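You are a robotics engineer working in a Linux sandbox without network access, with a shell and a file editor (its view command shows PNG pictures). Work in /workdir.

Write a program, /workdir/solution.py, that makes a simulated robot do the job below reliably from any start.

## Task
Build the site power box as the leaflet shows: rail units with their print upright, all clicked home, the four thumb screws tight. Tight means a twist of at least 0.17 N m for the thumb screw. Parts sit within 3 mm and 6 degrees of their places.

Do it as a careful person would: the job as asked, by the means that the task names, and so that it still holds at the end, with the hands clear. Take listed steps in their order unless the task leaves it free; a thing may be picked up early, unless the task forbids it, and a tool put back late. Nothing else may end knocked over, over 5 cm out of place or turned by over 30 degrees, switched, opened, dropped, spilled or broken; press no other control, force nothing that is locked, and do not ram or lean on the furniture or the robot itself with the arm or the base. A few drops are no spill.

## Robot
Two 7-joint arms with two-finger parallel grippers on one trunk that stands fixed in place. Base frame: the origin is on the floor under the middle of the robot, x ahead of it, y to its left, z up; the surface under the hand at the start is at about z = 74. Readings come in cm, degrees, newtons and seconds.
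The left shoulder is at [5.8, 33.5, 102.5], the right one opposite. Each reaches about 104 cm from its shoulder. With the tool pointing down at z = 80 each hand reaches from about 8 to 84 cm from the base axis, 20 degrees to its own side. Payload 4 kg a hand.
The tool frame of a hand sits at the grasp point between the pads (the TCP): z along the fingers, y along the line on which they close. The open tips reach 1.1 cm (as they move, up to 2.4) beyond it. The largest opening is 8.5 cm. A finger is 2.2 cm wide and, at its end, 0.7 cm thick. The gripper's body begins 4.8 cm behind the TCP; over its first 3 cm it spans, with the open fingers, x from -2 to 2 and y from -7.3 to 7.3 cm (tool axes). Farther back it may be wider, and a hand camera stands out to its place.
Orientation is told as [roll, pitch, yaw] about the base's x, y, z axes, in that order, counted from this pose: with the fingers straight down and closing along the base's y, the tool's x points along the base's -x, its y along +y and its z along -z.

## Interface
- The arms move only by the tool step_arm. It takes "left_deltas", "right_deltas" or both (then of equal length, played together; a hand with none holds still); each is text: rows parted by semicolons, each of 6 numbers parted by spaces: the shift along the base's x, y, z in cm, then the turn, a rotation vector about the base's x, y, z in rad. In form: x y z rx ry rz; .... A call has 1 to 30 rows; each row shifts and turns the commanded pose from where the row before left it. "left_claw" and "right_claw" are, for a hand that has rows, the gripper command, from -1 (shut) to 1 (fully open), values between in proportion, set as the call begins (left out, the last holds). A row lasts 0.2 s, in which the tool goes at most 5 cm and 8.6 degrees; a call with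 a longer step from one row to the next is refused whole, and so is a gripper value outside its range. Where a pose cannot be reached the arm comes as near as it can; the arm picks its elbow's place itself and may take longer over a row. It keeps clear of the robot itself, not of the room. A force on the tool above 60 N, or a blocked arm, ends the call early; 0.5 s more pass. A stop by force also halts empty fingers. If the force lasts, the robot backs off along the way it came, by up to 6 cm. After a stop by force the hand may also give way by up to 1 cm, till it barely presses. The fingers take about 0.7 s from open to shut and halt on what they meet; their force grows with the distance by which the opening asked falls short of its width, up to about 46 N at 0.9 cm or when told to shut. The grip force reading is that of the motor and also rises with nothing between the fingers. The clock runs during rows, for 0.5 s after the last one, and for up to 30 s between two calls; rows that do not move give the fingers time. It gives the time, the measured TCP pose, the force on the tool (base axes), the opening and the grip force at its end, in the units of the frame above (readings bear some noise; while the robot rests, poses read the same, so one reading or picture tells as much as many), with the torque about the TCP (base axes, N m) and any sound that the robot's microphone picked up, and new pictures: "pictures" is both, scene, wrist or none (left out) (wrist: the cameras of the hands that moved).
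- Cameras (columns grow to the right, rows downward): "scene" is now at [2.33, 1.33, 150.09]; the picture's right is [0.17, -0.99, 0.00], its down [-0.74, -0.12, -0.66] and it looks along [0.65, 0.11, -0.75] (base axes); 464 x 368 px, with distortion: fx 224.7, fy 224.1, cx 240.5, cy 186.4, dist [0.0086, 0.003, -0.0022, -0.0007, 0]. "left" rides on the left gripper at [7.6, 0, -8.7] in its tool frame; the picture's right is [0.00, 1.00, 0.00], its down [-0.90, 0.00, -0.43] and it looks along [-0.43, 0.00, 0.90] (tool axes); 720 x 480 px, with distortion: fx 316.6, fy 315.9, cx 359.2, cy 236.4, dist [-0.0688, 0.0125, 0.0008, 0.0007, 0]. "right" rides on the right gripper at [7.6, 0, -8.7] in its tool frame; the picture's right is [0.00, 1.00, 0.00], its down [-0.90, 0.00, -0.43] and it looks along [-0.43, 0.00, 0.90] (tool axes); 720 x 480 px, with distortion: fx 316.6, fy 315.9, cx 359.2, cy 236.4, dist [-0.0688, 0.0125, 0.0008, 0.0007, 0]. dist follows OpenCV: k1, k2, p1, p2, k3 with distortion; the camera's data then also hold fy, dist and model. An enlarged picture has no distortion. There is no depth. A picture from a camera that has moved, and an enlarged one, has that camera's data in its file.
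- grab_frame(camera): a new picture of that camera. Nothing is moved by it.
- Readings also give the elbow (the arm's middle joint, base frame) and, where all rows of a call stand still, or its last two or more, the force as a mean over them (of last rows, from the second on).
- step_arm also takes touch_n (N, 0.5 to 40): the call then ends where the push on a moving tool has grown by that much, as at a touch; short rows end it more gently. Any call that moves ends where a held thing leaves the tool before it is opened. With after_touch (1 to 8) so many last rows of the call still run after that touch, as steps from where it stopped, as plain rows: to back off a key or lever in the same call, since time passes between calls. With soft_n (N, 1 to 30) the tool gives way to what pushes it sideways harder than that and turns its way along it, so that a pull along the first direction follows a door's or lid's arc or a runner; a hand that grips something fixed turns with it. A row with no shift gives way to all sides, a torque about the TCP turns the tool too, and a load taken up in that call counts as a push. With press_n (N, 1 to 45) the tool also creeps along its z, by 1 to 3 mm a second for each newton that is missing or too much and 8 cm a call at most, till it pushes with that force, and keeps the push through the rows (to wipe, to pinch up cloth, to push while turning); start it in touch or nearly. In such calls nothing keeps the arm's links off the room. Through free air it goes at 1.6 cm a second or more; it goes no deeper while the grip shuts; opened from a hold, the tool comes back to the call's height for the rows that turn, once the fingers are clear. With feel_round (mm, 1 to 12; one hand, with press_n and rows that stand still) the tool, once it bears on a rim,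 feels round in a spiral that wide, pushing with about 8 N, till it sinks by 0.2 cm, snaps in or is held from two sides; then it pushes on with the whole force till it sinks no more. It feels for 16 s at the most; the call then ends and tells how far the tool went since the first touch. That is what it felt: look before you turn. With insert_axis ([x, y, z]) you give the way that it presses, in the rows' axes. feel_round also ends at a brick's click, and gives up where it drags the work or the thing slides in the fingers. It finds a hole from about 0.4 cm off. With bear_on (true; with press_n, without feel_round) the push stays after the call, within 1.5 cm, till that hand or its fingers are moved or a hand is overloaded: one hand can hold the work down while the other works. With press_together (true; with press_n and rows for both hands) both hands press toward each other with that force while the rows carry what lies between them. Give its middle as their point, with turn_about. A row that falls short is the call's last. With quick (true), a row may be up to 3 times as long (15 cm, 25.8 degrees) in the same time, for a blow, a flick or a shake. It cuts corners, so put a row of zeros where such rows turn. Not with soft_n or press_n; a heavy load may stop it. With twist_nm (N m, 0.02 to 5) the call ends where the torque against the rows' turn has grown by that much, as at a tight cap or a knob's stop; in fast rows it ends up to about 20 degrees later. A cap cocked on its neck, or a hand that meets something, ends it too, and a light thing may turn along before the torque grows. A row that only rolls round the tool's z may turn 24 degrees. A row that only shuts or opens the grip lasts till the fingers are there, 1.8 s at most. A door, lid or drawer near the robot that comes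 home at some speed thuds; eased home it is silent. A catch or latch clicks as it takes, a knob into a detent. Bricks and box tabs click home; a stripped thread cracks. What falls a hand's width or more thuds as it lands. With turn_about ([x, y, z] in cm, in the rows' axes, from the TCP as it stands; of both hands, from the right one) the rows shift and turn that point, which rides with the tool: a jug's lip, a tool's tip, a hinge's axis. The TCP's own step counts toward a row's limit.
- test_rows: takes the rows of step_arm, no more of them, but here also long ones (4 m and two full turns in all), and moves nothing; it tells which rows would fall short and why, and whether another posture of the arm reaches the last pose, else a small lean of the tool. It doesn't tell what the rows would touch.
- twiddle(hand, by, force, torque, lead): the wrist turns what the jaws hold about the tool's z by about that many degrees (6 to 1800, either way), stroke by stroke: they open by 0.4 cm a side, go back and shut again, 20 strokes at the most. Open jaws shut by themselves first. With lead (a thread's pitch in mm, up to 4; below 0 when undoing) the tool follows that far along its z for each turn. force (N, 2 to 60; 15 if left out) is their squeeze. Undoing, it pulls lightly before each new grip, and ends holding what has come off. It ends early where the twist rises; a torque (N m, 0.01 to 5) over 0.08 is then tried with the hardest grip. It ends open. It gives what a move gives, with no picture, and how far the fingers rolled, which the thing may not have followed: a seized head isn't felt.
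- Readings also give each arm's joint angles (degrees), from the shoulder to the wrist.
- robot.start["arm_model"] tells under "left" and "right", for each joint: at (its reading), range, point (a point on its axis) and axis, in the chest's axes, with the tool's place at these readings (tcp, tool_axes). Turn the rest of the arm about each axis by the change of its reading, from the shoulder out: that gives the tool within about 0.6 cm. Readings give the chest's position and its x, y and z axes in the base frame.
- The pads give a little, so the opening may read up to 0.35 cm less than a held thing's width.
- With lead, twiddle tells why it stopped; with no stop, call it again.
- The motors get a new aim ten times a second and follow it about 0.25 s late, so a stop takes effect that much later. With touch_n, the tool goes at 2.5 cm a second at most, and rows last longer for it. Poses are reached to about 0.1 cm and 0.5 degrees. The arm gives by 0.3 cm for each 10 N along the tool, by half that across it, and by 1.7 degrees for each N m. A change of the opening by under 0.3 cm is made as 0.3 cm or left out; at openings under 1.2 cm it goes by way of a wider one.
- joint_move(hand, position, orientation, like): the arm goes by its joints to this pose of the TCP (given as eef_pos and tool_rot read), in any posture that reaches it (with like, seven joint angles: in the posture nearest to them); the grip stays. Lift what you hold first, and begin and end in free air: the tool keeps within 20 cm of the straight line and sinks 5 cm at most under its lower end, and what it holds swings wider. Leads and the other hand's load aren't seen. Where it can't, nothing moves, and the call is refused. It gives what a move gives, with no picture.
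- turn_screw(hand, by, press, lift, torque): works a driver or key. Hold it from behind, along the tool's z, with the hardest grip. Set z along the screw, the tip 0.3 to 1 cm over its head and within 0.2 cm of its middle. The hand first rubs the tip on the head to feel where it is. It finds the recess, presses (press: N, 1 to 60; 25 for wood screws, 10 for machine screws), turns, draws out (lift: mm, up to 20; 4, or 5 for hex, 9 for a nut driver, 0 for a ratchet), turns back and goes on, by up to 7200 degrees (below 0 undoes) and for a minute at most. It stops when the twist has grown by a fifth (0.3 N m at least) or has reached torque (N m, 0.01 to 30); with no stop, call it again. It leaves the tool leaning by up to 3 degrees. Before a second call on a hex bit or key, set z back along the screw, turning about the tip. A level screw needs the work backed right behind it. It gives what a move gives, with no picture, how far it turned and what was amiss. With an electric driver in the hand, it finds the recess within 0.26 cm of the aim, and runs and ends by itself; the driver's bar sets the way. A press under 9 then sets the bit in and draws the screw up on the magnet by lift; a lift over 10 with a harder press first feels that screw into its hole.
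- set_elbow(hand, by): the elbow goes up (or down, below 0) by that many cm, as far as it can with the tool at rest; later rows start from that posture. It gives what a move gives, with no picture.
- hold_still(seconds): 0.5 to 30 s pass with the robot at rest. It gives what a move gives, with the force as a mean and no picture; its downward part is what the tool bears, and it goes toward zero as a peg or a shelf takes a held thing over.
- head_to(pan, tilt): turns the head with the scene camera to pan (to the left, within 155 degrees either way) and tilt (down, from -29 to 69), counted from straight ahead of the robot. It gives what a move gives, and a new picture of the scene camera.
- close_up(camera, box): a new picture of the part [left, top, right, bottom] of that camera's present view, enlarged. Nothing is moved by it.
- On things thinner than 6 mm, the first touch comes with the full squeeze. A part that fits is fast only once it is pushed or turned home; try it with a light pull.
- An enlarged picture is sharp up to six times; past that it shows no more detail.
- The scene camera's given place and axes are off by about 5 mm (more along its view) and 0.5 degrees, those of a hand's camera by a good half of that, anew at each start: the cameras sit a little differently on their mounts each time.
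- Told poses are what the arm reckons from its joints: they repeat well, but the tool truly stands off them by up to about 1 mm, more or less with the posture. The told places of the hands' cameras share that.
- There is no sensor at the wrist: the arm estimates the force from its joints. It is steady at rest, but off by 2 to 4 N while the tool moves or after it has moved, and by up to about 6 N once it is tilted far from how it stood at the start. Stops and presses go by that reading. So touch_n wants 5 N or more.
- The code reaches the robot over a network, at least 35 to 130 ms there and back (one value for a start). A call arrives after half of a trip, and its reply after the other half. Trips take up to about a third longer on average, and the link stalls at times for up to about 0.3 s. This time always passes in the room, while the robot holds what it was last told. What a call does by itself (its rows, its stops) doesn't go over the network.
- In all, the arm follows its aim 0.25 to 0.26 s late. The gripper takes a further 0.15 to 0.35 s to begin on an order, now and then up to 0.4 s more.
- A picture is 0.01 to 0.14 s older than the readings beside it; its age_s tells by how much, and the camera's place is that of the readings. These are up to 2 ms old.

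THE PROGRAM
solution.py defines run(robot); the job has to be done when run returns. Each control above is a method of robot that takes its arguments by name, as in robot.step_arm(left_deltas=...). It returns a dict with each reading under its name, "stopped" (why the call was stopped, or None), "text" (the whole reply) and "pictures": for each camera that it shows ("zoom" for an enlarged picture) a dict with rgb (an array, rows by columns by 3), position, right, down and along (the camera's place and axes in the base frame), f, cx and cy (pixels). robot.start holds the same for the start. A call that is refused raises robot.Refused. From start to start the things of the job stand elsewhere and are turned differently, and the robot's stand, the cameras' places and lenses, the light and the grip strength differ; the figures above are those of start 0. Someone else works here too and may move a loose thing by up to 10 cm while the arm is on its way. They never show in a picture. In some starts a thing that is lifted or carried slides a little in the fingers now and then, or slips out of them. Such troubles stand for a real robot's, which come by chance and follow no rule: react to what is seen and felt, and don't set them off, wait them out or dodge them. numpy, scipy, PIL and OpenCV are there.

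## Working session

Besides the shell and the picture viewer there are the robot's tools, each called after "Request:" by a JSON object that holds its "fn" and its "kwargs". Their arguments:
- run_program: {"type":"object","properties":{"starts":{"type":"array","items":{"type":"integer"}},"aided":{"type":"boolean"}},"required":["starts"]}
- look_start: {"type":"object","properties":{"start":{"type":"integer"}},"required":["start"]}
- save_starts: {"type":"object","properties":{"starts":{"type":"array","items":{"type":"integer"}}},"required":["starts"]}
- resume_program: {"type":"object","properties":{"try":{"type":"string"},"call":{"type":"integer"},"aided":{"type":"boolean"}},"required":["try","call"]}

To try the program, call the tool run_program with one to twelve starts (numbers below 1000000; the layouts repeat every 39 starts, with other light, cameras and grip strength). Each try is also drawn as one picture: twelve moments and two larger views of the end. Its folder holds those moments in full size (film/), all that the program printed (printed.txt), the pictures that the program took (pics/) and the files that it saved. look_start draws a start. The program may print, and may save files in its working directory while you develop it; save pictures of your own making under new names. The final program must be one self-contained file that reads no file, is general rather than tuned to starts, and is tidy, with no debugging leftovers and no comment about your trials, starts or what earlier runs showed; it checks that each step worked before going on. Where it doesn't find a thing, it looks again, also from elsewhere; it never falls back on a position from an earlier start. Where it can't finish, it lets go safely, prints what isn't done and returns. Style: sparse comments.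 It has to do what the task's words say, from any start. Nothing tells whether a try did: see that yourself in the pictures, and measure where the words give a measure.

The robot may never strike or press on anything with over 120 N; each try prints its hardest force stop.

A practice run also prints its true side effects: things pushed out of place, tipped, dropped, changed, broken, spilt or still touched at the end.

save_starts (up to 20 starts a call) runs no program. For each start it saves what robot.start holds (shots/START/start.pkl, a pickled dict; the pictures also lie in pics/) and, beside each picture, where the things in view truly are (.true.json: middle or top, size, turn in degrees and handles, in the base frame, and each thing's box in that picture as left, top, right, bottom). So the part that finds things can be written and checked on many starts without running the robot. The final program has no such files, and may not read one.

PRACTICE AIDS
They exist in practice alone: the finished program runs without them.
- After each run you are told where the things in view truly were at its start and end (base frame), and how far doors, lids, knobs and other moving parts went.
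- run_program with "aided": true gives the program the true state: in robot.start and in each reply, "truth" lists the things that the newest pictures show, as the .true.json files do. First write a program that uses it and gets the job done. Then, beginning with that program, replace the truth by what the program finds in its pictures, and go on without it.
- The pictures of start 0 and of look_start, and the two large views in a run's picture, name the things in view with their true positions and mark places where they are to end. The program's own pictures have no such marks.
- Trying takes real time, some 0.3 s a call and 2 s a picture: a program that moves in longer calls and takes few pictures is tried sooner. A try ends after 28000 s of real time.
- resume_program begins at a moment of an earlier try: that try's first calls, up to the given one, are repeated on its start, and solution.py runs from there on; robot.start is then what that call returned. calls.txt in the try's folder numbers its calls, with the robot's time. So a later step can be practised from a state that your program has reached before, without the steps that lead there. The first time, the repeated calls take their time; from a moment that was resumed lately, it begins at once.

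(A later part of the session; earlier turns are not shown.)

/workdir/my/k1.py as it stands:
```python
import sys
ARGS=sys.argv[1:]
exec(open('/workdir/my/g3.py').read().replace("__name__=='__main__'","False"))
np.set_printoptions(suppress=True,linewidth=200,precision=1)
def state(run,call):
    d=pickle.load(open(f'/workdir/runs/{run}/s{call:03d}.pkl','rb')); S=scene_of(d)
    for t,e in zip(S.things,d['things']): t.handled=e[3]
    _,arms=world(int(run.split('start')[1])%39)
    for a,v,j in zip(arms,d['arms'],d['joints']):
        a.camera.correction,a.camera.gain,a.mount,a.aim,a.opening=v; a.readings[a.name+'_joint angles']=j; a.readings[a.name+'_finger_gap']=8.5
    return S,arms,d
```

```bash
cd /workdir && cat src/15_parts.py src/35_room.py
```

```text
# ---------------------------------------------------------------- the parts

BOTH = (-1, 1)
FLOOR, RIM = 0.6, 5.4
RIBS = -11.7 + np.r_[0, 4, 8 + 2.2 * np.arange(8)]
RAIL_Y, POCKET_Y, BUSBAR_Y = 4.2, -5.4, -0.7
POCKETS = (-7.6, 0, 7.6)
SCREW_HEAD, SCREW_SINK, SCREW_TRAVEL, SCREW_TURN = 2.2, 0.8, 0.6, 2160
BOSSES = [(13.3 * a, 8.0 * b) for a, b in ((-1, -1), (1, 1), (1, -1), (-1, 1))]


def case_solids():
    wall = (FLOOR, RIM)
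    solids = [block("black", 14.5, (8.83 * k, 9.2 * k), wall) for k in BOTH]
    solids += [block("black", (-14.5, -14.13), (1.4 * k, 9.2 * k), wall) for k in BOTH]
    solids += [block("black", (14.13, 14.5), 9.2, wall), block("black", (-14.5, -14.13), 1.4, (FLOOR, 2.0))]
    solids += [block("floor", 14.5, 9.2, (0, FLOOR)), block("steel", 11.7, (RAIL_Y - 1.72, RAIL_Y + 1.72), (FLOOR, 1.1))]
    solids += [drum("black", [(FLOOR, 0.8), (RIM, 0.8)], x, y, 16) for x, y in BOSSES]
    solids += [block("black", (x - 0.15, x + 0.15), (RAIL_Y - 2.4, RAIL_Y + 2.4), (FLOOR, 1.65), top=0.08) for x in RIBS]
    for x, k in itertools.product(POCKETS, BOTH):
        solids += [block("black", (x + 2.05 * k, x + 2.35 * k), (POCKET_Y - 2.05, POCKET_Y + 2.05), (FLOOR, 1.58), top=0.08),
                   block("black", (x - 2.35, x + 2.35), (POCKET_Y + 1.75 * k, POCKET_Y + 2.05 * k), (FLOOR, 1.58), top=0.08)]
    for k in BOTH:
        solids.append(block("black", (7.62 * k, 7.88 * k), (BUSBAR_Y - 0.8, BUSBAR_Y + 0.8), (FLOOR, 1.97)))
        solids += [block("black", (6.4 * k, 7.7 * k), (BUSBAR_Y + 0.55 * j, BUSBAR_Y + 0.8 * j), (FLOOR, 1.97)) for j in BOTH]
    return solids


def cover_solids():
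    through = (0.49, 0.91)
    solids = [slab("yellow", 14.5, 9.2, [(0.5, 0.7), (0.9, 0.7)]), block(None, 11.65, (RAIL_Y - 2.37, RAIL_Y + 2.37), through)]
    solids += [drum(None, [(z, 2.31) for z in through], x, POCKET_Y) for x in POCKETS]
    solids += [disc("black", 0.37, 0.9, x, y) for x, y in BOSSES]
    solids.append(block("black", 4.9, (-1.77, -0.43), (3.1, 4.3), top=0.12, bottom=0.12))
    for k in BOTH:
        solids += [block("black", (4.0 * k, 4.9 * k), (-1.7, -0.5), (0.9, 3.3)), block("black", 10, (8.5 * k, 8.78 * k), (0, 0.5)),
                   block("yellow", (12.26 * k, 12.56 * k), (RAIL_Y - 1.5, RAIL_Y + 1.5), (0.9, 1.4))]
        solids += [block("yellow", (7.5 * k, 10 * k), (RAIL_Y + 2.77 * j, RAIL_Y + 3.07 * j), (0.9, 1.4)) for j in BOTH]
    return solids


def unit_solids(colour, half, lever=None, dot=None):
    solids = [block(colour, half, 4, (0.55, 4.4)), block(colour, half, 2.25, (4.4, 6), top=0.15)]
    solids += [block(colour, half, (1.8 * k, 4 * k), (0, 0.55), bottom=0.17) for k in BOTH]
    if lever:
        return solids + [block(lever, half - 0.3, (-1.17, -0.32), (6, 6.8), top=0.1)]
    return solids + [drum(dot, [(6, 0.38), (6.08, 0.33)], y=-0.8, sides=12)]


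def outlet_solids(colour):
    return [drum(colour, [(4.6, 2.18), (7.55, 2.18), (7.8, 1.98)], sides=32),
            slab(colour, 2.7, 2.7, [(4.05, 0.17), (4.13, 0.25), (4.52, 0.25), (4.6, 0.17)]),
            block("slate", 2, 1.7, (0, 4.05), bottom=0.2), disc("black", 0.36, 7.8, y=-0.86),
            *[disc("black", 0.26, 7.8, 0.77 * k, 0.47) for k in BOTH]]


def gland_solids():
    solids = [block("white", 0.25, 1.34, (0, 3.4))]
    for k in BOTH:
        outward = pose((0, 0, 1.7), turn("y", 90 * k))
        solids += [block("white", (0.25 * k, 0.6 * k), 1.9, (0, 3.4)), moved(disc("black", 0.6, 1.7), outward),
                   moved(drum("white", [(0.6, 1.3), (1.4, 1.3), (1.7, 1.0)], sides=6), outward)]
    return solids


def busbar_solids():
    return [block("copper", 7.2, 0.4, (1.8, 2.7)), block("black", 7.5, 0.5, (0, 1.8))]


def screw_solids():
    return [drum("steel", [(2.4, 0.95), (2.55, 1.1), (3.65, 1.1), (3.8, 0.95)]),
            drum("steel", [(1.4, 0.66), (2.4, 0.66)], sides=16), drum("steel", [(0, 0.25), (1.4, 0.25)], sides=12)]


def leaflet_solids():
    sheet = np.array([(x, y, z) for x in span(21) for y, z in ((0, 0), (14, 26.6), (14.3, 26.6), (0.3, 0))])
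    return [("paper", sheet), block("floor", 21, (0.3, 19), (0, 0.2))]


def strip_solids():
    return [block("wood", 8.45, 1.4, (0, 1.6))]


class Hold(NamedTuple):
    """Two opposite faces, across the y axis of a frame in the part, and the leans about y from which to take them."""
    width: float
    x: float
    z: tuple
    frame: np.ndarray = np.eye(4)
    leans: tuple = (0, 45)
    cost: float = 0.0


class Kind:
    """A sort of thing: its shape, how it may lie, the turns that leave its outline alike or all of it the same, and its holds."""

    def __init__(self, name, solids, lying=(), alike=(0,), same=(0,), holds=(), spare=(), colour=None, plainness=1.0):
        self.name, self.solids, self.lying, self.holds, self.spare, self.plainness = name, solids, lying, holds, spare, plainness
        self.alike, self.same, self.unmarked = yawed(alike), yawed(same), len(alike) <= len(same)
        self.colour = MATERIALS.index(colour or solids[0][0])
        self.marks = [MATERIALS.index(solids[-1][0])]

    @cached_property
    def shape(self):
        return Shape(self.solids)

    @cached_property
    def rests(self):
        """Poses on the table, upright first, with the middle over the origin."""
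        return np.array([self.lowered(pose(rotation=turn(*way))) for way in [("x", 0), *self.lying]])

    @property
    def usual_rests(self):
        """A screw does not stand on its tip, and seldom lies tipped down onto it."""
        return self.rests[1:3] if self is SCREW else self.rests

    @property
    def all_rests(self):
        return (self.usual_rests[:, None] @ self.alike).reshape(-1, 4, 4)

    @cached_property
    def stances(self):
        """Every pose in which it can stand on the table without toppling."""
        found = []
        for normal in np.unique(ConvexHull(self.shape.corners).equations[:, :3].round(4), axis=0):
            at = self.lowered(pose(rotation=aligning(unit(normal), -Z)))
            corners = np.float32(apply(at, self.shape.corners))
            if cv2.pointPolygonTest(cv2.convexHull(corners[corners[:, 2] < TABLE_Z + 0.01, :2]), (0, 0), True) > 0.45:
                found.append(at)
        return found

    def lowered(self, at):
        """A pose turned alike, with the middle over the origin and the lowest corner on the table."""
        x, y, _ = at[:3, :3] @ self.shape.centre
        return pose((-x, -y, TABLE_Z - (self.shape.corners @ at[2, :3]).min()), at[:3, :3])

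    def at_rest(self, at):
        return angle(self.settled(at), at) < 7 and abs(apply(self.settled(at), self.shape.centre) - apply(at, self.shape.centre))[2] < 0.45

    def settled(self, at):
        """The nearest pose in which it rests on the table."""
        rests = (self.rests[:, None] @ self.alike[:2]).reshape(-1, 4, 4)
        rest = rests[np.argmax(rests[:, 2, :3] @ at[2, :3])]
        relative = at[:3, :3] @ rest[:3, :3].T
        degrees = np.degrees(np.arctan2(relative[1, 0] - relative[0, 1], relative[0, 0] + relative[1, 1]))
        return pose(apply(at, self.shape.centre) * (1, 1, 0), turn("z", degrees)) @ rest


def rail_unit(name, colour, half, **mark):
    ends = [pose((0, 0, 2.2), turn("x", 90 * k)) for k in BOTH]
    holds = [Hold(4.5, half, (4.4, 5.85), leans=(0, 90)), Hold(8.0, half, (1.5, 4.4), leans=(30, 135), cost=3.5),
             *[Hold(4.4, half, (2.35, 3.85), end, (45, 135), 1.0) for end in ends]]
    spare = [*[Hold(4.4, half, (2.35, 3.85), end, (0, 30), 1.0) for end in ends], *[Hold(2 * half, 2, (1.5, 4), end @ yawed(90)) for end in ends],
             Hold(2 * half, 2.25, (3.5, 6), yawed(90), cost=1.0), Hold(2 * half, 4, (-3, -0.55), pose(rotation=DOWN) @ yawed(90))]
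    return Kind(name, unit_solids(colour, half, **mark), [("y", 90)], (0, 180), holds=holds, spare=spare)


def outlet(name, colour):
    holds, spare = [Hold(4.36, 0.4, (4.6, 7.55), yawed(d), (0, 30 if d % 90 else 90)) for d in range(0, 180, 30)], []
    for width, half, frame in ((3.4, 2, yawed(0)), (4, 1.7, yawed(90))):
        holds.append(Hold(width, half, (1.2, 4.0), frame, (75, 135), 0.5))
        spare += [Hold(width, half, (-2.5, 0), frame @ pose(rotation=DOWN), (0, 30)), Hold(5.4, 2.4, (4.05, 4.6), frame, (45, 135), 2.0)]
    return Kind(name, outlet_solids(colour), [("y", 80), ("x", 76)], (0, 180, 90, 270), holds=holds, spare=spare)


def lengthwise(askew):
    """A hold on the two ends of a screw that lies too near a wall for the fingers to pass beside it."""
    frame = pose((0, 0, 1.9), turn("y", -90)) @ yawed(90 + askew) @ pose((askew / 60, -0.13 * bool(askew), 0))
    return Hold(4.0 if askew else 3.8, 0.3, (-0.5, -0.25), frame, cost=abs(askew) / 10)


CASE = Kind("case", case_solids(), colour="floor")
LEAFLET = Kind("leaflet", leaflet_solids(), plainness=0.6)
STRIP = Kind("screw holder", strip_solids(), alike=(0, 180), same=(0, 180))
GLAND = Kind("cable gland", gland_solids(), alike=(0, 180), same=(0, 180),
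             holds=[Hold(3.4, 0.8, (0.9, 2.5), yawed(90))],
             spare=[Hold(3.4, 0.8, (0.9, 2.5), yawed(90), (60, 135)), Hold(3.8, 0.6, (0.2, 3.2), leans=(0, 135), cost=1.0),
                    *[Hold(2.25, 0.6, (0.7, 1.5), pose((0, 0, 1.7), turn("y", 90 * k)) @ yawed(d), (0, 30), 2.0) for k in BOTH for d in (0, 60, 120)]])
BUSBAR = Kind("busbar", busbar_solids(), [("x", 90)], (0, 180), (0, 180),
              [Hold(1.0, 7, (0.2, 1.8)), Hold(0.8, 7, (1.8, 2.7), cost=1.0)],
              [Hold(2.75, 7, (-0.4, 0.4), pose((0, 0, 1.35), turn("x", 90 * k)), (0, 0), 2.0) for k in BOTH], plainness=0.75)
MAIN = rail_unit("main switch", "red", 1.8, lever="black")
TRIP = rail_unit("earth leakage trip", "grey", 1.8, lever="blue")
SURGE = rail_unit("surge arrester", "orange", 0.9, dot="green")
LAMP = rail_unit("supply lamp", "black", 0.9, dot="red")
BREAKER = rail_unit("circuit breaker", "white", 0.9, lever="black")
NEUTRAL = rail_unit("neutral block", "blue", 0.9, dot="brass")
EARTH = rail_unit("earth block", "green", 0.9, dot="brass")
RAIL_UNITS = [MAIN, TRIP, SURGE, LAMP, BREAKER, BREAKER, BREAKER, NEUTRAL, EARTH]
YELLOW_OUTLET, BLUE_OUTLET = outlet("yellow outlet", "yellow"), outlet("blue outlet", "blue")
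OUTLETS = [YELLOW_OUTLET, BLUE_OUTLET, BLUE_OUTLET]
COVER = Kind("cover", cover_solids(), holds=[Hold(1.34, 3.5, (3.2, 4.2), pose((0, -1.1, 0)))])
SCREW = Kind("thumb screw", screw_solids(), [("y", 90), ("y", 180), ("y", 72)], same=range(0, 360, 30), plainness=0.8,
             holds=[Hold(SCREW_HEAD, 0.35, (2.5, 3.7), yawed(d), (0, 30 if d else 135)) for d in range(0, 180, 30)],
             spare=[lengthwise(d) for d in (0, 8, -8, 16, -16, 28, -28)])
WINDOW = Kind("window", [block("glass", 12.2, 2.7, (0, 2.4))], alike=(0, 180), same=(0, 180), holds=[Hold(5.4, 11, (0.2, 2.4))],
              plainness=0.8)

# The leaflet's order, with each part's place in the case.
STEPS = [(GLAND, (-14.315, 0, 2.0)), (BUSBAR, (0, BUSBAR_Y, FLOOR)),
         *[(kind, (x, RAIL_Y, FLOOR)) for kind, x in zip(RAIL_UNITS, (RIBS[1:] + RIBS[:-1]) / 2)],
         *[(kind, (x, POCKET_Y, FLOOR)) for kind, x in zip(OUTLETS, POCKETS)],
         (COVER, (0, 0, RIM - 0.5)), *[(SCREW, (x, y, RIM - 1.0)) for x, y in BOSSES], (WINDOW, (0, RAIL_Y, RIM + 0.4))]


class Thing:
    """One thing. It is astray when it does not simply rest on the table, and lost when it has no pose."""

    def __init__(self, kind, at=None):
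        self.kind, self.pose, self.seated, self.oriented = kind, at, [], kind.unmarked
        self.former = self.last = None
        self.astray, self.trust, self.handled, self.toppled, self.shunned = False, 1, 0, 0, []

    def put(self, at):
        self.pose = min(at @ self.kind.same, key=lambda twin: twin[2, 0]) if self.astray else self.kind.settled(at)

    def copy(self, at):
        twin = copy.copy(self)
        twin.pose = at
        return twin

    @property
    def parts(self):
        return [(self.kind.shape, self.pose)] + [(kind.shape, self.pose @ seat) for kind, seat in self.seated]

    @property
    def centre(self):
        return apply(self.pose, self.kind.shape.centre)

    @property
    def upended(self):
        """Whether it is a screw that stands on its head on the table."""
        return self.kind is SCREW and not self.astray and bool(self.pose[2, 2] < -0.9)

    def overlaps(self, other):
        """Whether a good part of the smaller thing lies over or under the larger one."""
        small, large = sorted((self, other), key=lambda thing: thing.kind.shape.radius)
        outline = cv2.convexHull(np.float32(apply(large.pose, large.kind.shape.corners)[:, :2]))
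        points = apply(small.pose, small.kind.shape.surface(250)[0][:80])[:, :2]
        return np.mean([cv2.pointPolygonTest(outline, point.tolist(), True) > 0.1 for point in points]) > 0.22


def fingertip(gap):
    """How far the tips reach beyond the tool's origin."""
    return np.sqrt(5.75 ** 2 - (gap / 2 - 0.57) ** 2) - 3.3


def hand_boxes(shut, opening):
    """The room that the gripper takes between two gaps, in its tool frame: fingertips, links and body."""
    tip, root, inner, outer = fingertip(shut), fingertip(opening), shut / 2, opening / 2
    tips = [box for k in BOTH for box in ((1.1, (k * inner, k * (outer + 0.7)), (root - 3.75, tip)),
                                          (0.75, (k * outer, k * (outer + 1.3)), (root - 3.9, tip - 0.65)))]
    links = [(1.6, (k * (inner + 0.2), k * (outer + 3.3)), (root - 6, tip - 3.8)) for k in BOTH] + [(2, 6.1 + 0.16 * opening, (-9.5, -4.8))]
    body = [(3.8, 3.8, (-20, -10)), ((-5.4, -3), 1.6, (-12, -8.2)), ((3.5, 9.8), 1.6, (-12, -8.2)),
            ((3.5, 8), 4.7, (-17, -14)), (4.8, 4.8, (-36, -20))]
    return tips, links, body


def box_points(boxes, step):
    """Points over the faces of boxes."""
    found = []
    for box in boxes:
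        points = grid(*[spaced(*span(side), step) for side in box])
        found.append(points[((points == points.min(0)) | (points == points.max(0))).any(1)])
    return np.vstack(found)


@lru_cache(64)
def finger_shape(gap):
    tips, links, _ = hand_boxes(gap, gap)
    return Shape([block("black", *[np.add(span(side), (-0.1, 0.1)) for side in box]) for box in tips + links])




# ---------------------------------------------------------------- room to move, ways to hold

class Relief:
    """The height of the table and of all that stands on it, grown by several margins."""
    CELL = 0.125
    MARGINS = (0.125, 0.5, 1.25, 2.0)

    def __init__(self, table, parts):
        self.origin = table - TABLE_HALF
        heights = np.full((2 * TABLE_HALF / self.CELL).astype(int), TABLE_Z, np.float32)
        for shape, at in parts:
            for index in np.flatnonzero(~shape.hollow):
                cells = (apply(at, shape.solids[index])[:, :2] - self.origin) / self.CELL
                low, high = np.clip([cells.min(0), cells.max(0) + 2], 0, heights.shape).astype(int)
                window = heights[low[0]:high[0], low[1]:high[1]]
                if window.size:
                    inside = cv2.fillConvexPoly(np.zeros(window.shape, np.uint8), cv2.convexHull(np.int32((cells - low)[:, ::-1] * 8)), 1, shift=3)
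                    xs, ys = [self.origin[k] + self.CELL * np.arange(low[k], high[k]) for k in (0, 1)]
                    tops = [-(a * xs[:, None] + b * ys + d) / c for a, b, c, d in shape.planes[shape.owner == index] @ inv(at) if c > 0.3]
                    np.maximum(window, np.min(tops, 0) * inside, out=window)
        widths = [2 * round(margin / self.CELL) + 1 for margin in self.MARGINS]
        kernels = [cv2.getStructuringElement(cv2.MORPH_ELLIPSE if w < 30 else cv2.MORPH_RECT, (w, w)) for w in widths]
        self.levels = [cv2.dilate(heights, kernel) + margin for kernel, margin in zip(kernels, self.MARGINS)]

    def under(self, points, level):
        cells = np.clip(((points[..., :2] - self.origin) / self.CELL + 0.5).astype(int), 0, np.subtract(self.levels[0].shape, 1))
        return self.levels[level][cells[..., 0], cells[..., 1]]

    def brink(self, poses):
        """By how much poses are too near the table's edge for a part that may fall and tumble there."""
        return np.maximum(20 - np.min(TABLE_HALF - np.abs(poses[..., :2, 3] - self.origin - TABLE_HALF), -1), 0)

    def lacking(self, poses, points, level):
        """How much higher each pose has to be for its points to be clear."""
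        points = apply(poses, points)
        return (self.under(points, level) - points[..., 2]).max(-1)


@lru_cache(64)
def hand_points(shut, opening):
    tips, links, body = hand_boxes(shut, opening)
    tips = box_points(tips, 0.4)
    return tips[(tips[:, 2] > fingertip(shut) - 0.7) | (np.abs(tips[:, 0]) > 0.74)], box_points(links, 1.1), box_points(body, 2.5)


@lru_cache(64)
def bulk_points(kind):
    corners = kind.shape.corners
    return box_points([np.transpose([corners.min(0), corners.max(0)])], 2.0)


def has_room(tools, widths, openings, relief, give=0.0):
    """Whether the hand, opened for a grasp, is clear of the relief at each tool pose."""
    result = np.zeros(len(tools), bool)
    widths, openings = np.broadcast_to(widths, len(tools)), np.broadcast_to(openings, len(tools))
    for width, opening in set(zip(widths, openings)):
        alike = np.flatnonzero((widths == width) & (openings == opening))
        for rest in np.array_split(alike, len(alike) // 2000 + 1):
            for level, points in enumerate(hand_points(width, opening)):
                rest = rest[relief.lacking(tools[rest], points, level) < give]
            result[rest] = True
    return result


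class Grasp(NamedTuple):
    """A tool pose in a part's frame, the gaps shut and open, and how much less than its width the shut gap may be."""
    tool: np.ndarray
    width: float
    opening: float
    cost: float
    family: int
    slack: float = 0.45


class Grasps(list):
    """Grasps, also as arrays; those of one family differ only in their place."""

    def __init__(self, grasps):
        super().__init__(grasps)
        self.tools, self.widths, self.openings, self.costs, self.families, _ = map(np.array, zip(*self))


def roomy_and_tight(tool, width, cost, family, *slack):
    return [Grasp(tool, width, min(width + room, WIDEST), cost + extra, family, *slack) for room, extra in ((1.1, 0), (0.55, 1.5))]


@lru_cache(None)
def grasps_of(kind, spare):
    """The ways to hold a kind by two faces; the spare holds are for awkward cases."""
    found = []
    for width, half, (bottom, top), frame, (least, most), extra in [*kind.holds, *kind.spare * spare]:
        face = grid(spaced(-half, half, 0.15), [0], spaced(bottom, top, 0.15))
        tips, links, body = hand_boxes(width + 0.3, width + 0.3)
        edges = np.vstack([box_points(tips, 0.55) * (1.12, 1, 1), box_points(links, 1.0), box_points(body[1:3], 1.5)])
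        reach = min(half + 0.8, 4)
        places = grid(spaced(-reach, reach, 0.15 if half < 3 else 0.8), [0], np.arange(top + 0.1, bottom - 1.2, -0.15))
        leans = spaced(-most, most, 7.5 if spare else 15)
        for lean, flip in itertools.product(leans[np.abs(leans) >= least], (0, 180)):
            tools = backed(pose(places, turn("y", lean) @ turn("z", flip) @ DOWN), fingertip(width))
            local = apply(inv(tools), face) - (0, 0, fingertip(width))
            touching = (np.abs(local[..., 0]) < 1.1) & (local[..., 2] < 0) & (local[..., 2] > -3.5)
            area = touching.mean(1) * 2 * half * (top - bottom)
            middle = touching @ face / np.maximum(touching.sum(1), 1)[:, None]
            off_centre = np.abs(np.sum(touching * local[..., 0], 1)) / np.maximum(touching.sum(1), 1)
            deep = np.sum(touching * -local[..., 2], 1) / np.maximum(touching.sum(1), 1)
            full = min(2 * half, 2.2) * min(top - bottom, 2.0)
            cost = (0.8 * np.maximum(full / (area + 1e-3), 1) + (middle[:, 0] / max(half / 3, 1)) ** 2 + 2 * off_centre ** 2
                    + np.maximum(deep - 1.3, 0))
            tools, spots, deep, cost = frame @ tools[cost < 5], places[cost < 5], deep[cost < 5], cost[cost < 5] + extra
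            points, family = apply(tools, edges), len(found)
            inside = np.all((points > kind.shape.corners.min(0) - 0.2) & (points < kind.shape.corners.max(0) + 0.2), -1)
            if inside.any():
                inside[inside] = kind.shape.clearance(points[inside]) < 0.12
            free = np.flatnonzero(~inside.any(1))
            free = free[np.argsort((cost + 0.02 * np.abs(deep - 0.5))[free])]
            for k in free[np.union1d(*[np.unique(spots[free, axis], return_index=True)[1] for axis in (0, 2)])]:
                found += roomy_and_tight(tools[k], width, cost[k], family)
    return Grasps(found)


def pinches_of(thing):
    """The ways to nip a thing as it lies, wherever the pads meet two opposite spots of it; it may turn as they shut."""
    skin, found = apply(thing.pose, thing.kind.shape.surface(3000)[0]), []
    for yaw, lean, slant in itertools.product(range(0, 180, 15), range(-45, 46, 15), (0, -15, 15)):
        frame = pose(skin.mean(0), turn("z", yaw) @ turn("y", lean) @ turn("x", slant) @ DOWN)
        points = np.float32(apply(inv(frame), skin))
        points = points[points[:, 2] < points[:, 2].min() + 3.4]
        tips = np.float32(grid(spaced(-4, 4, 0.5), [0], points[:, 2].min() + spaced(0.6, 3.4, 0.35)))
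        inset = np.minimum(1.1 - np.abs(points[:, 0] - tips[:, :1]), tips[:, 2:] - points[:, 2])
        sides = np.array([np.where(inset > 0, k * points[:, 1], -99) for k in BOTH])
        shares = np.float32(sides > sides.max(2, keepdims=True) - 0.12)
        shares /= shares.sum(2, keepdims=True)
        widths, tips[:, 1] = np.ceil(4 * sides.max(2).sum(0)) / 4, BOTH @ sides.max(2) / 2
        spots, firm = (shares @ points)[..., ::2], np.sum(shares * inset, 2).min(0)
        skew = np.linalg.norm(spots[0] - spots[1], axis=1) / np.maximum(widths, 0.1)
        costs = 8 * skew ** 2 + 1 / np.maximum(firm, 0.01) + np.linalg.norm(spots.mean(0), axis=1) / 2
        for k, flip in itertools.product(np.flatnonzero((costs < 10) & (widths > 0.8) & (widths < WIDEST - 0.6)), (0, 180)):
            tool = inv(thing.pose) @ backed(frame @ pose(tips[k], turn("z", flip)), fingertip(widths[k]))
            found += roomy_and_tight(tool, float(widths[k]), float(costs[k]), -2 - yaw // 30, float(widths[k]) - 0.35)
    return found


def tilt(tools):
    return np.degrees(np.arccos(np.clip(-tools[..., 2, 2], -1, 1)))
```

```bash
cd /workdir && cat src/60_job.py
```

```text
# ---------------------------------------------------------------- the job

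AHEAD, AT_HAND = (150, 10, 570, 290), (70, 10, 650, 397)
WIDE_VIEWS = [(-19, 16), (-19, 45), (7, 45), (7, 16)]
CLOSE_VIEWS = [(-22, 11), (-22, 32), (-22, 53), (0, 53), (0, 32), (0, 11), (20, 11), (20, 32), (20, 53)]
ROUND_VIEWS = [(40, range(90, 271, 30), (0, 25, 45)), (33, (100, 115, 130), (45,)), (33, (230, 245, 260), (45,))]
CLICKING = RAIL_UNITS + OUTLETS + [WINDOW]
TIGHT = 0.22


class Job:
    def __init__(self, robot):
        readings = dict(robot.start)
        self.arms = [Arm(robot, name, readings) for name in HANDS]
        self.scene = Scene(table_middle(robot.start["pictures"]["scene"]))
        self.active = self.arms[0]

    def park(self, arm):
        arm.travel(pose((36, 48 * arm.kinematics.side, 105), turn("z", 180) @ DOWN), self.scene.relief(), opening=WIDEST)

    def use(self, arm):
        if self.active is not arm:
            self.park(self.active)
        self.active = arm

    # ------------------------------------------------------------ looking

    def overlook(self, point, far, arms=None, yaws=range(90, 271, 30), leans=(0, 25, 45)):
        """A picture of a point from far cm away, or None if there is no way there."""
        choices = []
        for arm in arms or self.arms:
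            turns = pose(rotation=(turn("z", yaws)[:, None] @ turn("y", leans) @ DOWN).reshape(-1, 3, 3))
            cameras = turns @ arm.mount
            tools = pose(point - far * cameras[:, :3, :3] @ unit(np.array([0, -0.27, 1])) - cameras[:, :3, 3]) @ turns
            costs = arm.kinematics.strain(tools) + angle(arm.aim, tools) / 90 + 3 * (arm is not self.active)
            choices.append((costs.min(), arm, tools[costs.argmin()]))
        cost, arm, tool = min(choices, key=lambda choice: choice[0])
        if np.isfinite(cost):
            with suppress(Failed):
                self.use(arm)
                arm.travel(tool, self.scene.relief(), opening=WIDEST)
                return arm.picture(AHEAD)

    def sweep(self, arm, views, far):
        """Pictures of the arm's half of the table, one by one."""
        for x, y in views:
            place = np.r_[self.scene.table + (x, y * arm.kinematics.side), TABLE_Z]
            picture = self.overlook(place, far, [arm], [180], [25]) or self.overlook(place, far - 3, [arm])
            if picture:
                yield picture

    def survey(self):
        scene, pictures = self.scene, []
        for arm in self.arms:
            arm.line(raised(arm.aim, max(0, 105 - arm.aim[2, 3])), opening=WIDEST)
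        for arm in self.arms[::-1]:
            own = list(self.sweep(arm, WIDE_VIEWS, 48))
            own += filter(None, [self.overlook(np.r_[scene.table - (9, 0), TABLE_Z], 36, [arm], [yaw]) for yaw in (115, 245)])
            arm.camera.balance(own)
            pictures += own
        scene.align(pictures)
        scene.search(pictures, LARGE, single=True)
        calibrate(pictures, scene.known, [])
        scene.find_leaflet(pictures)
        scene.search(pictures)
        calibrate(pictures, [t for t in scene.known if t.kind not in (LEAFLET, WINDOW, SCREW, BUSBAR)], [])
        if scene.lost:
            self.recover([place for picture in pictures for place in scene.strangers(picture)])

    def rescan(self, place, wanted=()):
        """Looks at a place from above and, if one of the wanted things is missing or may have fallen, from two sides."""
        scene, pictures, focus, unsure = self.scene, [], place, wanted
        for far, yaws, leans in ROUND_VIEWS:
            if unsure and len(pictures) == 1:
                focus = scene.trace(unsure[0], pictures, place) if unsure[0].pose is None else unsure[0].centre
            if (unsure or not pictures) and (picture := self.overlook(np.r_[focus[:2], TABLE_Z + 2], far, None, yaws, leans)):
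                pictures.append(picture)
                scene.recheck(pictures)
                scene.search(pictures, levels=[SURE])
                unsure = [thing for thing in wanted if thing.kind.holds and (thing.pose is None or thing.former is None)]
        if pictures:
            for thing in unsure:
                scene.hunt(thing, pictures, focus)
            scene.confirm(pictures[0], place)
            scene.search(pictures, levels=[CONVINCING] * 2)

    def recover(self, suspects=()):
        """Looks for lost things: where they were and at unexplained places, then all over the table and in the case."""
        scene, tried = self.scene, []
        for _ in range(3):
            for thing in scene.lost:
                if thing.pose is None and thing.last is not None:
                    place, thing.last = thing.last, None
                    self.rescan(place, [thing])
        for place in suspects:
            if scene.lost and all(np.linalg.norm(place - other) > 8 for other in tried):
                tried.append(place)
                self.rescan(place)
        for arm in sorted(self.arms, key=lambda arm: arm is not self.active):
            views = self.sweep(arm, CLOSE_VIEWS, 36)
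            while scene.lost and (picture := next(views, None)):
                scene.recheck([picture])
                scene.search([picture])
                tried += scene.strangers(picture)
        for place in [t.centre for t in scene.known if t is scene.case] + tried[:6]:
            if scene.lost:
                self.rescan(place, scene.lost)
        for thing in scene.lost:
            thing.last = None

    def find(self, kind):
        """The loose things of a kind; those astray come before the others."""
        scene = self.scene
        if any(t.last is not None for t in scene.lost) or not {kind, CASE} <= {t.kind for t in scene.known}:
            self.recover()
        for wanted in (CASE, kind):
            if not any(t.kind is wanted for t in scene.known):
                raise Failed(f"the {wanted.name} is not to be seen")
        things = [t for t in scene.known if t.kind is kind]
        return [t for t in things if t.astray] or things

    def look(self, arm, focus, slides=SLIDES[:1]):
        """Checks the surroundings of a point from where the hand is; returns the places near it that are unexplained."""
        scene, picture = self.scene, arm.picture(AT_HAND, shadow=1.0)
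        carried = self.check_hold(arm, picture, slides) if arm.held else []
        scene.confirm(picture, focus, carried)
        return [place for place in scene.strangers(picture, carried) if np.linalg.norm((place - focus)[:2]) < 10]

    def check_hold(self, arm, picture, slides):
        """Measures how the thing lies in the fingers."""
        thing, others, pads = arm.held, self.scene.parts(), backed(arm.tool, 1 - fingertip(arm.gap))
        if arm.emptied:
            raise Failed(f"the {thing.kind.name} slipped")
        thing.pose = arm.tool @ arm.hold
        if refit(thing, [picture], others, IN_HAND, SLID, pads, slides) < BELIED * thing.kind.plainness:
            refit(thing, [picture], others, IN_HAND, SLID, pads, SLIDES)
        thing.merit = judge(thing, [picture], others)  #D
        thing.oriented = thing.oriented or upright(thing.pose) and orient(thing, [picture], others)
        arm.hold = inv(arm.tool) @ thing.pose
        return thing.parts

    def approach(self, kind, seat):
        """Plans a move and checks it from close by until it holds."""
        scene, move, seen, examined = self.scene, None, None, False
        for attempt in range(7):
            things = self.find(kind)
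            move = next_move(scene, self.arms, [move.thing] if move and move.thing in things else things, seat, move)
            arm, thing, view, before = move.arm, move.thing, move.viewpoint, move.thing.pose
            if seen is thing and arm is self.active and (attempt > 3 or distance(arm.aim, view) < 8 and angle(arm.aim, view) < 35):
                return move
            with move.shunned_on_failure():
                self.use(arm)
                arm.travel(view, self.scene.relief(), glide(view, move.tool), WIDEST)
            odd = self.look(arm, thing.centre)
            seen = thing if all(t.last is None for t in scene.lost) else None
            if seen and not examined and (odd or move.anchor is not None and not thing.oriented):
                self.rescan(odd[0] if odd else thing.centre)
                seen, examined = None, True
            elif seen and attempt > 1 and distance(before, thing.pose) < 0.3 and angle(before, thing.pose) < 4:
                return move
        raise Failed(f"the {kind.name} could not be made out")

    # ------------------------------------------------------------ handling

    def take(self, move):
        arm, thing, grasp, tool = move.arm, move.thing, move.grasp, move.tool
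        along_pads = unit(Z - tool[2, 1] * tool[:3, 1])
        way = [pose(2.5 * along_pads) @ tool] * bool(along_pads[2] < 0.98) + [tool]
        arm.travel(way[0], self.scene.relief(), way, grasp.opening)
        if not all(arm.lower(at, 12, 0.3) for at in way):
            raise Failed(f"the fingers met something at the {thing.kind.name}")
        arm.grip(0.0)
        if thing.kind is SCREW and SCREW_HEAD < arm.gap < grasp.width:
            grasp = grasp._replace(width=round(arm.gap, 1))
        if not -grasp.slack < arm.gap - grasp.width < 0.25:
            arm.grip(grasp.opening)
            arm.line(raised(way[0], 2))
            self.scene.lose(thing, gone=True)
            raise Failed(f"the fingers did not close on the {thing.kind.name}")
        arm.held, arm.hold, arm.grasp, arm.clicked = thing, inv(grasp.tool), grasp, False
        self.scene.things.remove(thing)

    def hand_over(self, giver):
        """Passes a busbar that is held edgeways to the other hand, which can stand it up."""
        taker = next(arm for arm in self.arms if arm is not giver)
        place, grasp = meeting(self.scene, giver, taker)
        self.hover(Move(0, giver.held, giver, giver.grasp, place))
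        tool = giver.tool @ giver.hold @ grasp.tool
        try:
            taker.travel(backed(tool, 6), self.scene.relief(), [tool], grasp.opening)
            if taker.lower(tool, 12, 0.3):
                taker.grip(0.0)
            if abs(taker.gap - grasp.width) > 0.3:
                taker.grip(grasp.opening)
                taker.line(backed(tool, 6))
                raise Failed("the busbar could not be handed over")
        except Failed:
            self.park(taker)
            raise
        taker.held, taker.hold, taker.grasp = giver.held, inv(grasp.tool), grasp
        giver.held, self.active = None, taker
        giver.grip(giver.grasp.opening)
        giver.line(backed(giver.aim, 8))
        self.park(giver)

    def drag(self, move):
        arm, thing, tool = move.arm, move.thing, move.tool
        shift = move.goal @ inv(thing.pose)
        arm.travel(tool, self.scene.relief(), [shift @ tool], 0.0)
        arm.lower(raised(tool, -0.6), 7, 0)
        if abs(arm.tool[2, 3] - tool[2, 3]) < 0.4:
            pressing = raised(arm.aim, -0.25)
            arm.run([pressing] + glide(pressing, shift @ pressing, 0.6))
            thing.pose = move.goal
        arm.line(raised(arm.aim, 2.5), 0.6)
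        thing.handled += 1
        thing.toppled += thing.upended
        self.scene.lose(thing, gone=thing.upended)

    def release(self, arm):
        thing = arm.held
        thing.pose = arm.tool @ arm.hold
        arm.grip(arm.grasp.opening)
        arm.held = None
        arm.line(raised(arm.aim, 2.5), 1.25)
        return thing

    def leave(self, thing, astray=False):
        """Enters a thing that the hand has let go of among those that lie about."""
        self.scene.things.append(thing)
        thing.astray, thing.trust, thing.handled = astray, 1, thing.handled + 1
        if astray or thing.kind.at_rest(thing.pose):
            thing.put(thing.pose)
        else:
            self.scene.lose(thing, gone=True)

    def hover(self, move, slides=SLIDES[:1]):
        """Lifts the held thing, brings it straight over its place and returns the tool's pose at that place."""
        arm, scene = move.arm, self.scene
        arm.free(glide(arm.aim, raised(arm.aim, 1.5), 0.75))
        for _ in range(3):
            arm.travel(move.goal @ inv(arm.hold), scene.relief())
            self.look(arm, move.goal[:3, 3], slides)
            if move.anchor is not None and move.anchor.pose is None:
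                raise Failed("the case has moved")
            tool = move.goal @ inv(arm.hold)
            above = raised(tool, arm.aim[2, 3] - tool[2, 3])
            if distance(above, arm.aim) < 1 and angle(above, arm.aim) < 6:
                break
        planned = move.goal @ arm.grasp.tool
        slid = distance(tool, planned) > 0.5 or angle(tool, planned) > 5
        if slid and not has_room(tool[None], arm.grasp.width, arm.grasp.opening, scene.relief(), 0.4)[0]:
            raise Failed(f"the {move.thing.kind.name} has slid in the fingers")
        arm.free(glide(arm.aim, above))
        return tool

    def set_down(self, move):
        arm = move.arm
        tool = self.hover(move)
        arm.lower(raised(tool, -0.15), 10, 0.8)
        if arm.emptied:
            raise Failed(f"the {move.thing.kind.name} slipped")
        if distance(arm.tool, tool) > 1.25:
            self.scene.block(move.goal)
            raise Failed(f"the {move.thing.kind.name} could not be set down")
        self.leave(self.release(arm))

    def gauge(self, arm, tool):
        """Touches the cover beside the hole with the screw's tip; returns the tool's pose at the hole, corrected by what was felt."""
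        case, relief = self.scene.case.pose, self.scene.relief()
        inward = -np.sign(apply(inv(case), (tool @ arm.hold)[:3, 3]))
        spots = pose(np.array([(1.1, 0, 0), (0.8, 0.8, 0), (0, 1.1, 0)]) * inward @ case[:3, :3].T) @ raised(tool, SCREW_SINK)
        spot = spots[np.argmin(relief.lacking(spots, np.vstack(hand_points(SCREW_HEAD, SCREW_HEAD)[:2]), 1))]
        arm.free(glide(arm.aim, raised(spot, arm.aim[2, 3] - spot[2, 3])))
        arm.lower(raised(spot, 0.9), 10, 0.3)
        arm.lower(raised(spot, -1.0), 10, 0, 0.15)
        error = arm.tool[2, 3] - spot[2, 3]
        log("  gauge %.2f" % error)  #D
        if arm.emptied or abs(error) > 0.85:
            raise Failed("the thumb screw has slid in the fingers")
        return raised(tool, error)

    def feel_in(self, arm, tool, radius):
        """Lowers the held thing at its place, then at spots around that, until it sinks in."""
        kind = arm.held.kind
        allowed, depth, step, stretch = 0.7 if kind in RAIL_UNITS + OUTLETS else 0.32, 1.5, 2.0, 1
        if kind is SCREW:
            tool, allowed, depth, step, stretch = self.gauge(arm, tool), 0.18, 0.7, 0.15, 2
        across = unit(tool[:3, 1] * (1, 1, 0))
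        ring = turn("z", [0, 180, 60, 240, 120, 300])[:, :2, 0] @ [stretch * np.cross(across, Z), across]
        for aside in [0 * X, *(radius * ring)]:
            spot = pose(aside) @ tool
            if aside.any() or kind is SCREW:
                arm.free([raised(arm.aim, 0.6), raised(spot, arm.aim[2, 3] + 0.6 - spot[2, 3])])
            sunk = arm.lower(raised(spot, -depth), 10, depth + allowed, step)
            log("  proud %.2f" % (arm.tool[2, 3] - tool[2, 3]))  #D
            if arm.emptied:
                raise Failed(f"the {kind.name} slipped")
            if sunk:
                return arm.tool[2, 3] - tool[2, 3] > -0.6 * depth
        return False

    def press_home(self, arm):
        """Presses the held part down; one that should click and does not is pressed harder and tried with a light pull."""
        kind = arm.held.kind
        if kind not in (SCREW, COVER):
            arm.line(raised(arm.aim, -5), 1.0, touch_n=40)
        if kind not in CLICKING or arm.clicked:
            return True
        rest = arm.aim
        arm.run(glide(rest, raised(rest, -1.5), 0.3) + [raised(rest, -1.5), rest])
        if arm.clicked or arm.line(raised(rest, 1), 0.25, touch_n=7)["stopped"]:
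            arm.line(rest)
            return True
        return False

    def seat(self, move):
        arm, thing, kind = move.arm, move.thing, move.thing.kind
        twins = move.goal @ kind.same
        home = kind in CLICKING and np.any((distance(twins, thing.pose) < 0.5) & (angle(twins, thing.pose) < 5)) and self.press_home(arm)
        for radius, slides, along in ((0.15, SLIDES[:1], 0), (0.3, SLIDES, 0.3), (0.2, SLIDES, -0.3)):
            # The window's ends do not show in the hand, so it is also tried further along.
            trial = move._replace(place=move.place @ pose(along * X * (kind is WINDOW)))
            home = home or self.feel_in(arm, self.hover(trial, slides), radius) and self.press_home(arm)
        if not home:
            raise Failed(f"the {kind.name} does not go into its place")
        self.release(arm)

    def run_down(self, arm, stroke):
        """Turns a screw with the full grip: first past the length of its thread, then until two slow twists in a row meet the torque."""
        step, met = angle(stroke[0], stroke[1]), 0
        for turned in np.arange(0, 2 * SCREW_TURN, step * (len(stroke) - 1)):
            arm.grip(0.0)
            if abs(arm.gap - SCREW_HEAD) > 0.4:
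                raise Failed("the fingers did not close on the thumb screw")
            slow = round(22 / step) if turned > SCREW_TURN + 90 else 0
            met = met + 1 if slow and "torque" in (arm.line(stroke[slow], 1.7, twist_nm=TIGHT)["stopped"] or "") else 0
            if met == 2:
                return
            arm.free(glide(arm.aim, stroke[slow]) * met + stroke[slow + 1:])
            arm.grip(SCREW_HEAD + 1)
            arm.free(stroke[-2::-1])
        raise Failed("a thumb screw does not tighten")

    def tighten(self, screw, seat):
        scene = self.scene
        arm, stroke = best_stroke(scene, sorted(self.arms, key=lambda arm: arm is not self.active), screw, seat)
        log("NOTE stroke", arm.name, len(stroke), tilt(stroke[0]).round())  #D
        self.use(arm)
        arm.travel(arm.within_reach(standoff(scene.case.pose @ stroke[0])), scene.relief(), scene.case.pose @ stroke, WIDEST)
        self.look(arm, screw.centre)
        if not self.standing([screw], seat):
            raise Failed("a thumb screw does not stand in its hole")
        stroke = list(scene.case.pose @ stroke)
        arm.travel(stroke[0], scene.relief(), stroke, SCREW_HEAD + 1)
        try:
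            if not arm.lower(stroke[0], 12, 0.3):
                raise Failed("the fingers met something at the thumb screw")
            self.run_down(arm, stroke)
        finally:
            arm.grip(SCREW_HEAD + 1)
            arm.line(raised(arm.aim, 3))
        scene.things.remove(screw)

    def standing(self, screws, seat):
        """The screw that stands in a seat, if any."""
        case = self.scene.case.pose
        return next((s for s in screws if case is not None and s.pose is not None and upright(s.pose) and distance(s.pose, case @ seat) < 0.9), None)

    def let_go(self):
        """Frees the hand: sets down what it holds, also if that has turned in the fingers, or notes where it fell."""
        arm, scene = self.active, self.scene
        for attempt in range(4):
            if arm.emptied:
                thing, arm.held = arm.held, None
                if arm.gap > 0.4:
                    arm.lower(raised(arm.aim, TABLE_Z - arm.aim[2, 3]), 10, 0)
                    arm.grip(min(arm.gap + 1, WIDEST))
                thing.pose = pose(np.clip(arm.trail[:3, 3] - arm.tool[:3, 3], -4, 4)) @ arm.tool @ arm.hold
                scene.things.append(thing)
                scene.lose(thing, gone=True)
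                thing.shunned = []
                arm.line(arm.within_reach(raised(arm.aim, 7)))
            with suppress(Exception):
                if arm.held and attempt < 3:
                    self.set_down(Planner(scene, self.arms, arm.held, None).stow(arm))
                elif arm.held:
                    arm.lower(raised(arm.aim, TABLE_Z - arm.aim[2, 3]), 10, 0)
                    self.leave(self.release(arm))

    def advance(self, kind, seat):
        """One move toward fitting a part; tells whether it is fitted."""
        things = self.find(kind)
        if kind is SCREW and (screw := self.standing(things, seat)):
            self.tighten(screw, seat)
            return True
        move = self.approach(kind, raised(seat, SCREW_TRAVEL * (kind is SCREW)))
        if not move.grasp.width:
            self.drag(move)
            return False
        with move.shunned_on_failure():
            self.take(move)
            if move.place is None:
                if kind is BUSBAR and move.grasp.width - move.grasp.slack > 2:
                    self.hand_over(move.arm)
                self.let_go()
                move.thing.shunned += [(move.arm, move.grasp.family)] * (move.thing.pose is None)
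            elif move.anchor is None:
                self.set_down(move)
            else:
                self.seat(move)
        if move.anchor is not None and kind is SCREW:
            move.thing.pose = move.goal
            self.leave(move.thing, astray=True)
        return move.anchor is not None and kind is not SCREW

    def fit_part(self, kind, seat):
        """Works on a part until it is fitted; after every second mishap it takes a fresh look at the part and the case."""
        scene, troubles = self.scene, []
        for _ in range(18):
            try:
                if self.advance(kind, seat):
                    return scene.case.seated.append((kind, seat))
            except Exception as failure:
                log("FAILED", failure, "" if isinstance(failure, Failed) else traceback.format_exc())  #D
                troubles.append(str(failure))
                self.let_go()
                if troubles.count(troubles[-1]) > 4:
                    break
                if len(troubles) % 2 == 0 and not scene.lost:
                    for place in [t.centre for t in scene.known if t.kind in (kind, CASE)]:
                        self.rescan(place)
        raise Failed(troubles[-1] if troubles else f"the {kind.name} could not be brought to its place")

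    def undone(self):
        return [f"{kind.name} not {'tight' if kind is SCREW else 'fitted'}" for kind, _ in STEPS[len(self.scene.case.seated):]]


def run(robot):
    job = Job(robot)
    try:
        job.survey()
        for kind, place in STEPS:
            job.fit_part(kind, pose(place))
    except Exception as failure:
        print(f"Stopped: {failure}.")
    for arm in job.arms:
        with suppress(Failed):
            job.park(arm)
    print("Not done: " + ", ".join(job.undone()) if job.undone() else "The power box is built.")
```

```bash
cd /workdir && cat my/d3.py my/d2.py
```

```text
# whole chains on simulated drops (mode 0) or on table stances (mode 1): python my/d3.py mode first last steps...
import sys; B=list(map(int,sys.argv[1:])); sys.argv=sys.argv[:1]
exec(open('/workdir/my/d2.py').read())
def chain(S,arms,t,seat):
    o=''
    for _ in range(9):
        try: m=next_move(S,arms,[t],seat)
        except Failed as e: return o+'FAIL'
        l=label(m,t); q=m.thing; o+=l[0].upper()
        if l=='seat': return o
        if l=='drag' and q.upended:
            d=unit(m.goal[:3,3]-t.pose[:3,3]); t.pose=pose((t.centre+2*d)*(1,1,0),turn('z',np.degrees(np.arctan2(d[1],d[0]))+180))@SCREW.rests[1]
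        elif m.place is None:
            a=m.arm; a.hold,a.grasp,a.aim=inv(m.grasp.tool),m.grasp,raised(m.tool,2)
            if q.kind is BUSBAR and m.grasp.width-m.grasp.slack>2:
                S.things.remove(q); a.held=q; b=next(x for x in arms if x is not a)
                try: place,g=meeting(S,a,b)
                except Failed: return o+'NOMEET'
                a.held=None; S.things.append(q); a=b; a.hold,a.grasp,a.aim=inv(g.tool),g,place@g.tool; o+='h'
            try: s=Planner(S,arms,q,None).stow(a)
            except Failed: return o+'NOROOM'
            q.pose=s.goal; q.astray=not q.kind.at_rest(q.pose); q.oriented=True
            if q.astray:
                q.shunned.append((m.arm,m.grasp.family)); st=q.kind.stances if q.kind is not SCREW else q.kind.rests[1:]
                near=max(st,key=lambda r:r[2,:3]@q.pose[2,:3]); q.pose=pose(q.centre*(1,1,0))@q.kind.lowered(pose(rotation=aligning(q.pose[:3,:3]@near[2,:3],Z)@q.pose[:3,:3])); q.astray=not q.kind.at_rest(q.pose); o+='%.0f'%(9*q.pose[2,2])
            q.put(q.pose)
        else: q.pose=m.goal; q.astray=not q.kind.at_rest(q.pose) ; q.oriented=True
        q.handled+=1
    return o+'LOOP'
if __name__=='__main__':
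  for k in B[3:]:
    t0=time.time(); R=[]; rnd=np.random.default_rng(k)
    for i in range(B[1],B[2]):
        if not (c:=case_of(k,i)): continue
        S,arms,t,seat=c
        if B[0]:
            st=[s for s in t.kind.stances if not t.kind.at_rest(s)]
            if not st: break
            rel=S.relief(t)
            while True:
                t.pose=pose(apply(S.case.pose,rnd.uniform((-26,-20,0),(26,20,0)))*(1,1,0),turn('z',rnd.uniform(0,360)))@st[i%len(st)]
                if rel.under(apply(t.pose,bulk_points(t.kind)),0).max()<74.2 and S.inward(t)>2: break
        R.append((i,chain(S,arms,t,seat)))
    print(k,STEPS[k][0].name,dict(Counter(o for _,o in R if len(o)<4)),[(i,o) for i,o in R if len(o)>=4],'%.0fs'%(time.time()-t0),flush=True)
# planner on simulated drops: python my/d2.py first last steps...
import sys; A=list(map(int,sys.argv[1:])); sys.argv=sys.argv[:1]
exec(open('/workdir/my/k1.py').read())
RUNS=[r for run in ('029','031','033','034','035') for r in sorted(glob.glob(f'/workdir/runs/{run}_start*'))]
def index():
    f='/workdir/my/stateindex.pkl'
    if not os.path.exists(f):
        D={}
        for r in RUNS:
            for s in sorted(glob.glob(r+'/s*.pkl'),key=lambda s:int(s.split('/s')[-1][:-4])):
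                d=pickle.load(open(s,'rb'))
                if all(t[1] is not None for t in d['things']): D.setdefault(len(d['seated']),{}).setdefault(r.split('/')[-1],d['call'])
        pickle.dump(D,open(f,'wb'))
    return pickle.load(open(f,'rb'))
INDEX=index()
def case_of(k,i):
    runs=sorted(INDEX[k].items()); run,call=runs[(7*i+k)%len(runs)]; S,arms,d=state(run,call); kind=STEPS[k][0]
    t=next(t for t in S.things if t.kind is kind); at=pickle.load(open(f'/workdir/my/drops_{k}.pkl','rb'))
    if i>=len(at): return None
    t.astray=True; t.put(S.case.pose@at[i]); t.oriented=kind.unmarked; t.handled=0
    if np.any(np.abs(apply(at[i],kind.shape.centre)[:2])>(16.5,11.2)) and kind.at_rest(t.pose): return None
    return S,arms,t,raised(pose(STEPS[k][1]),.6*(kind is SCREW))
def label(m,t):
    return 'clear' if m.thing is not t else 'drag' if not m.grasp.width else 'pinch' if m.grasp.family<-1 else 'any' if m.place is None else 'via' if m.anchor is None else 'seat'
if __name__=='__main__' and A:
  for k in A[2:]:
    C=Counter(); t0=time.time(); bad={}
    for i in range(A[0],A[1]):
        if not (c:=case_of(k,i)): continue
        S,arms,t,seat=c
        try: o=label(next_move(S,arms,[t],seat),t)
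        except Failed: o='FAIL'
        C[o]+=1
        if o in('FAIL','drag','clear'): bad.setdefault(o,[]).append(i)
    print(k,STEPS[k][0].name,dict(C),bad,'%.0fs'%(time.time()-t0),flush=True)
```

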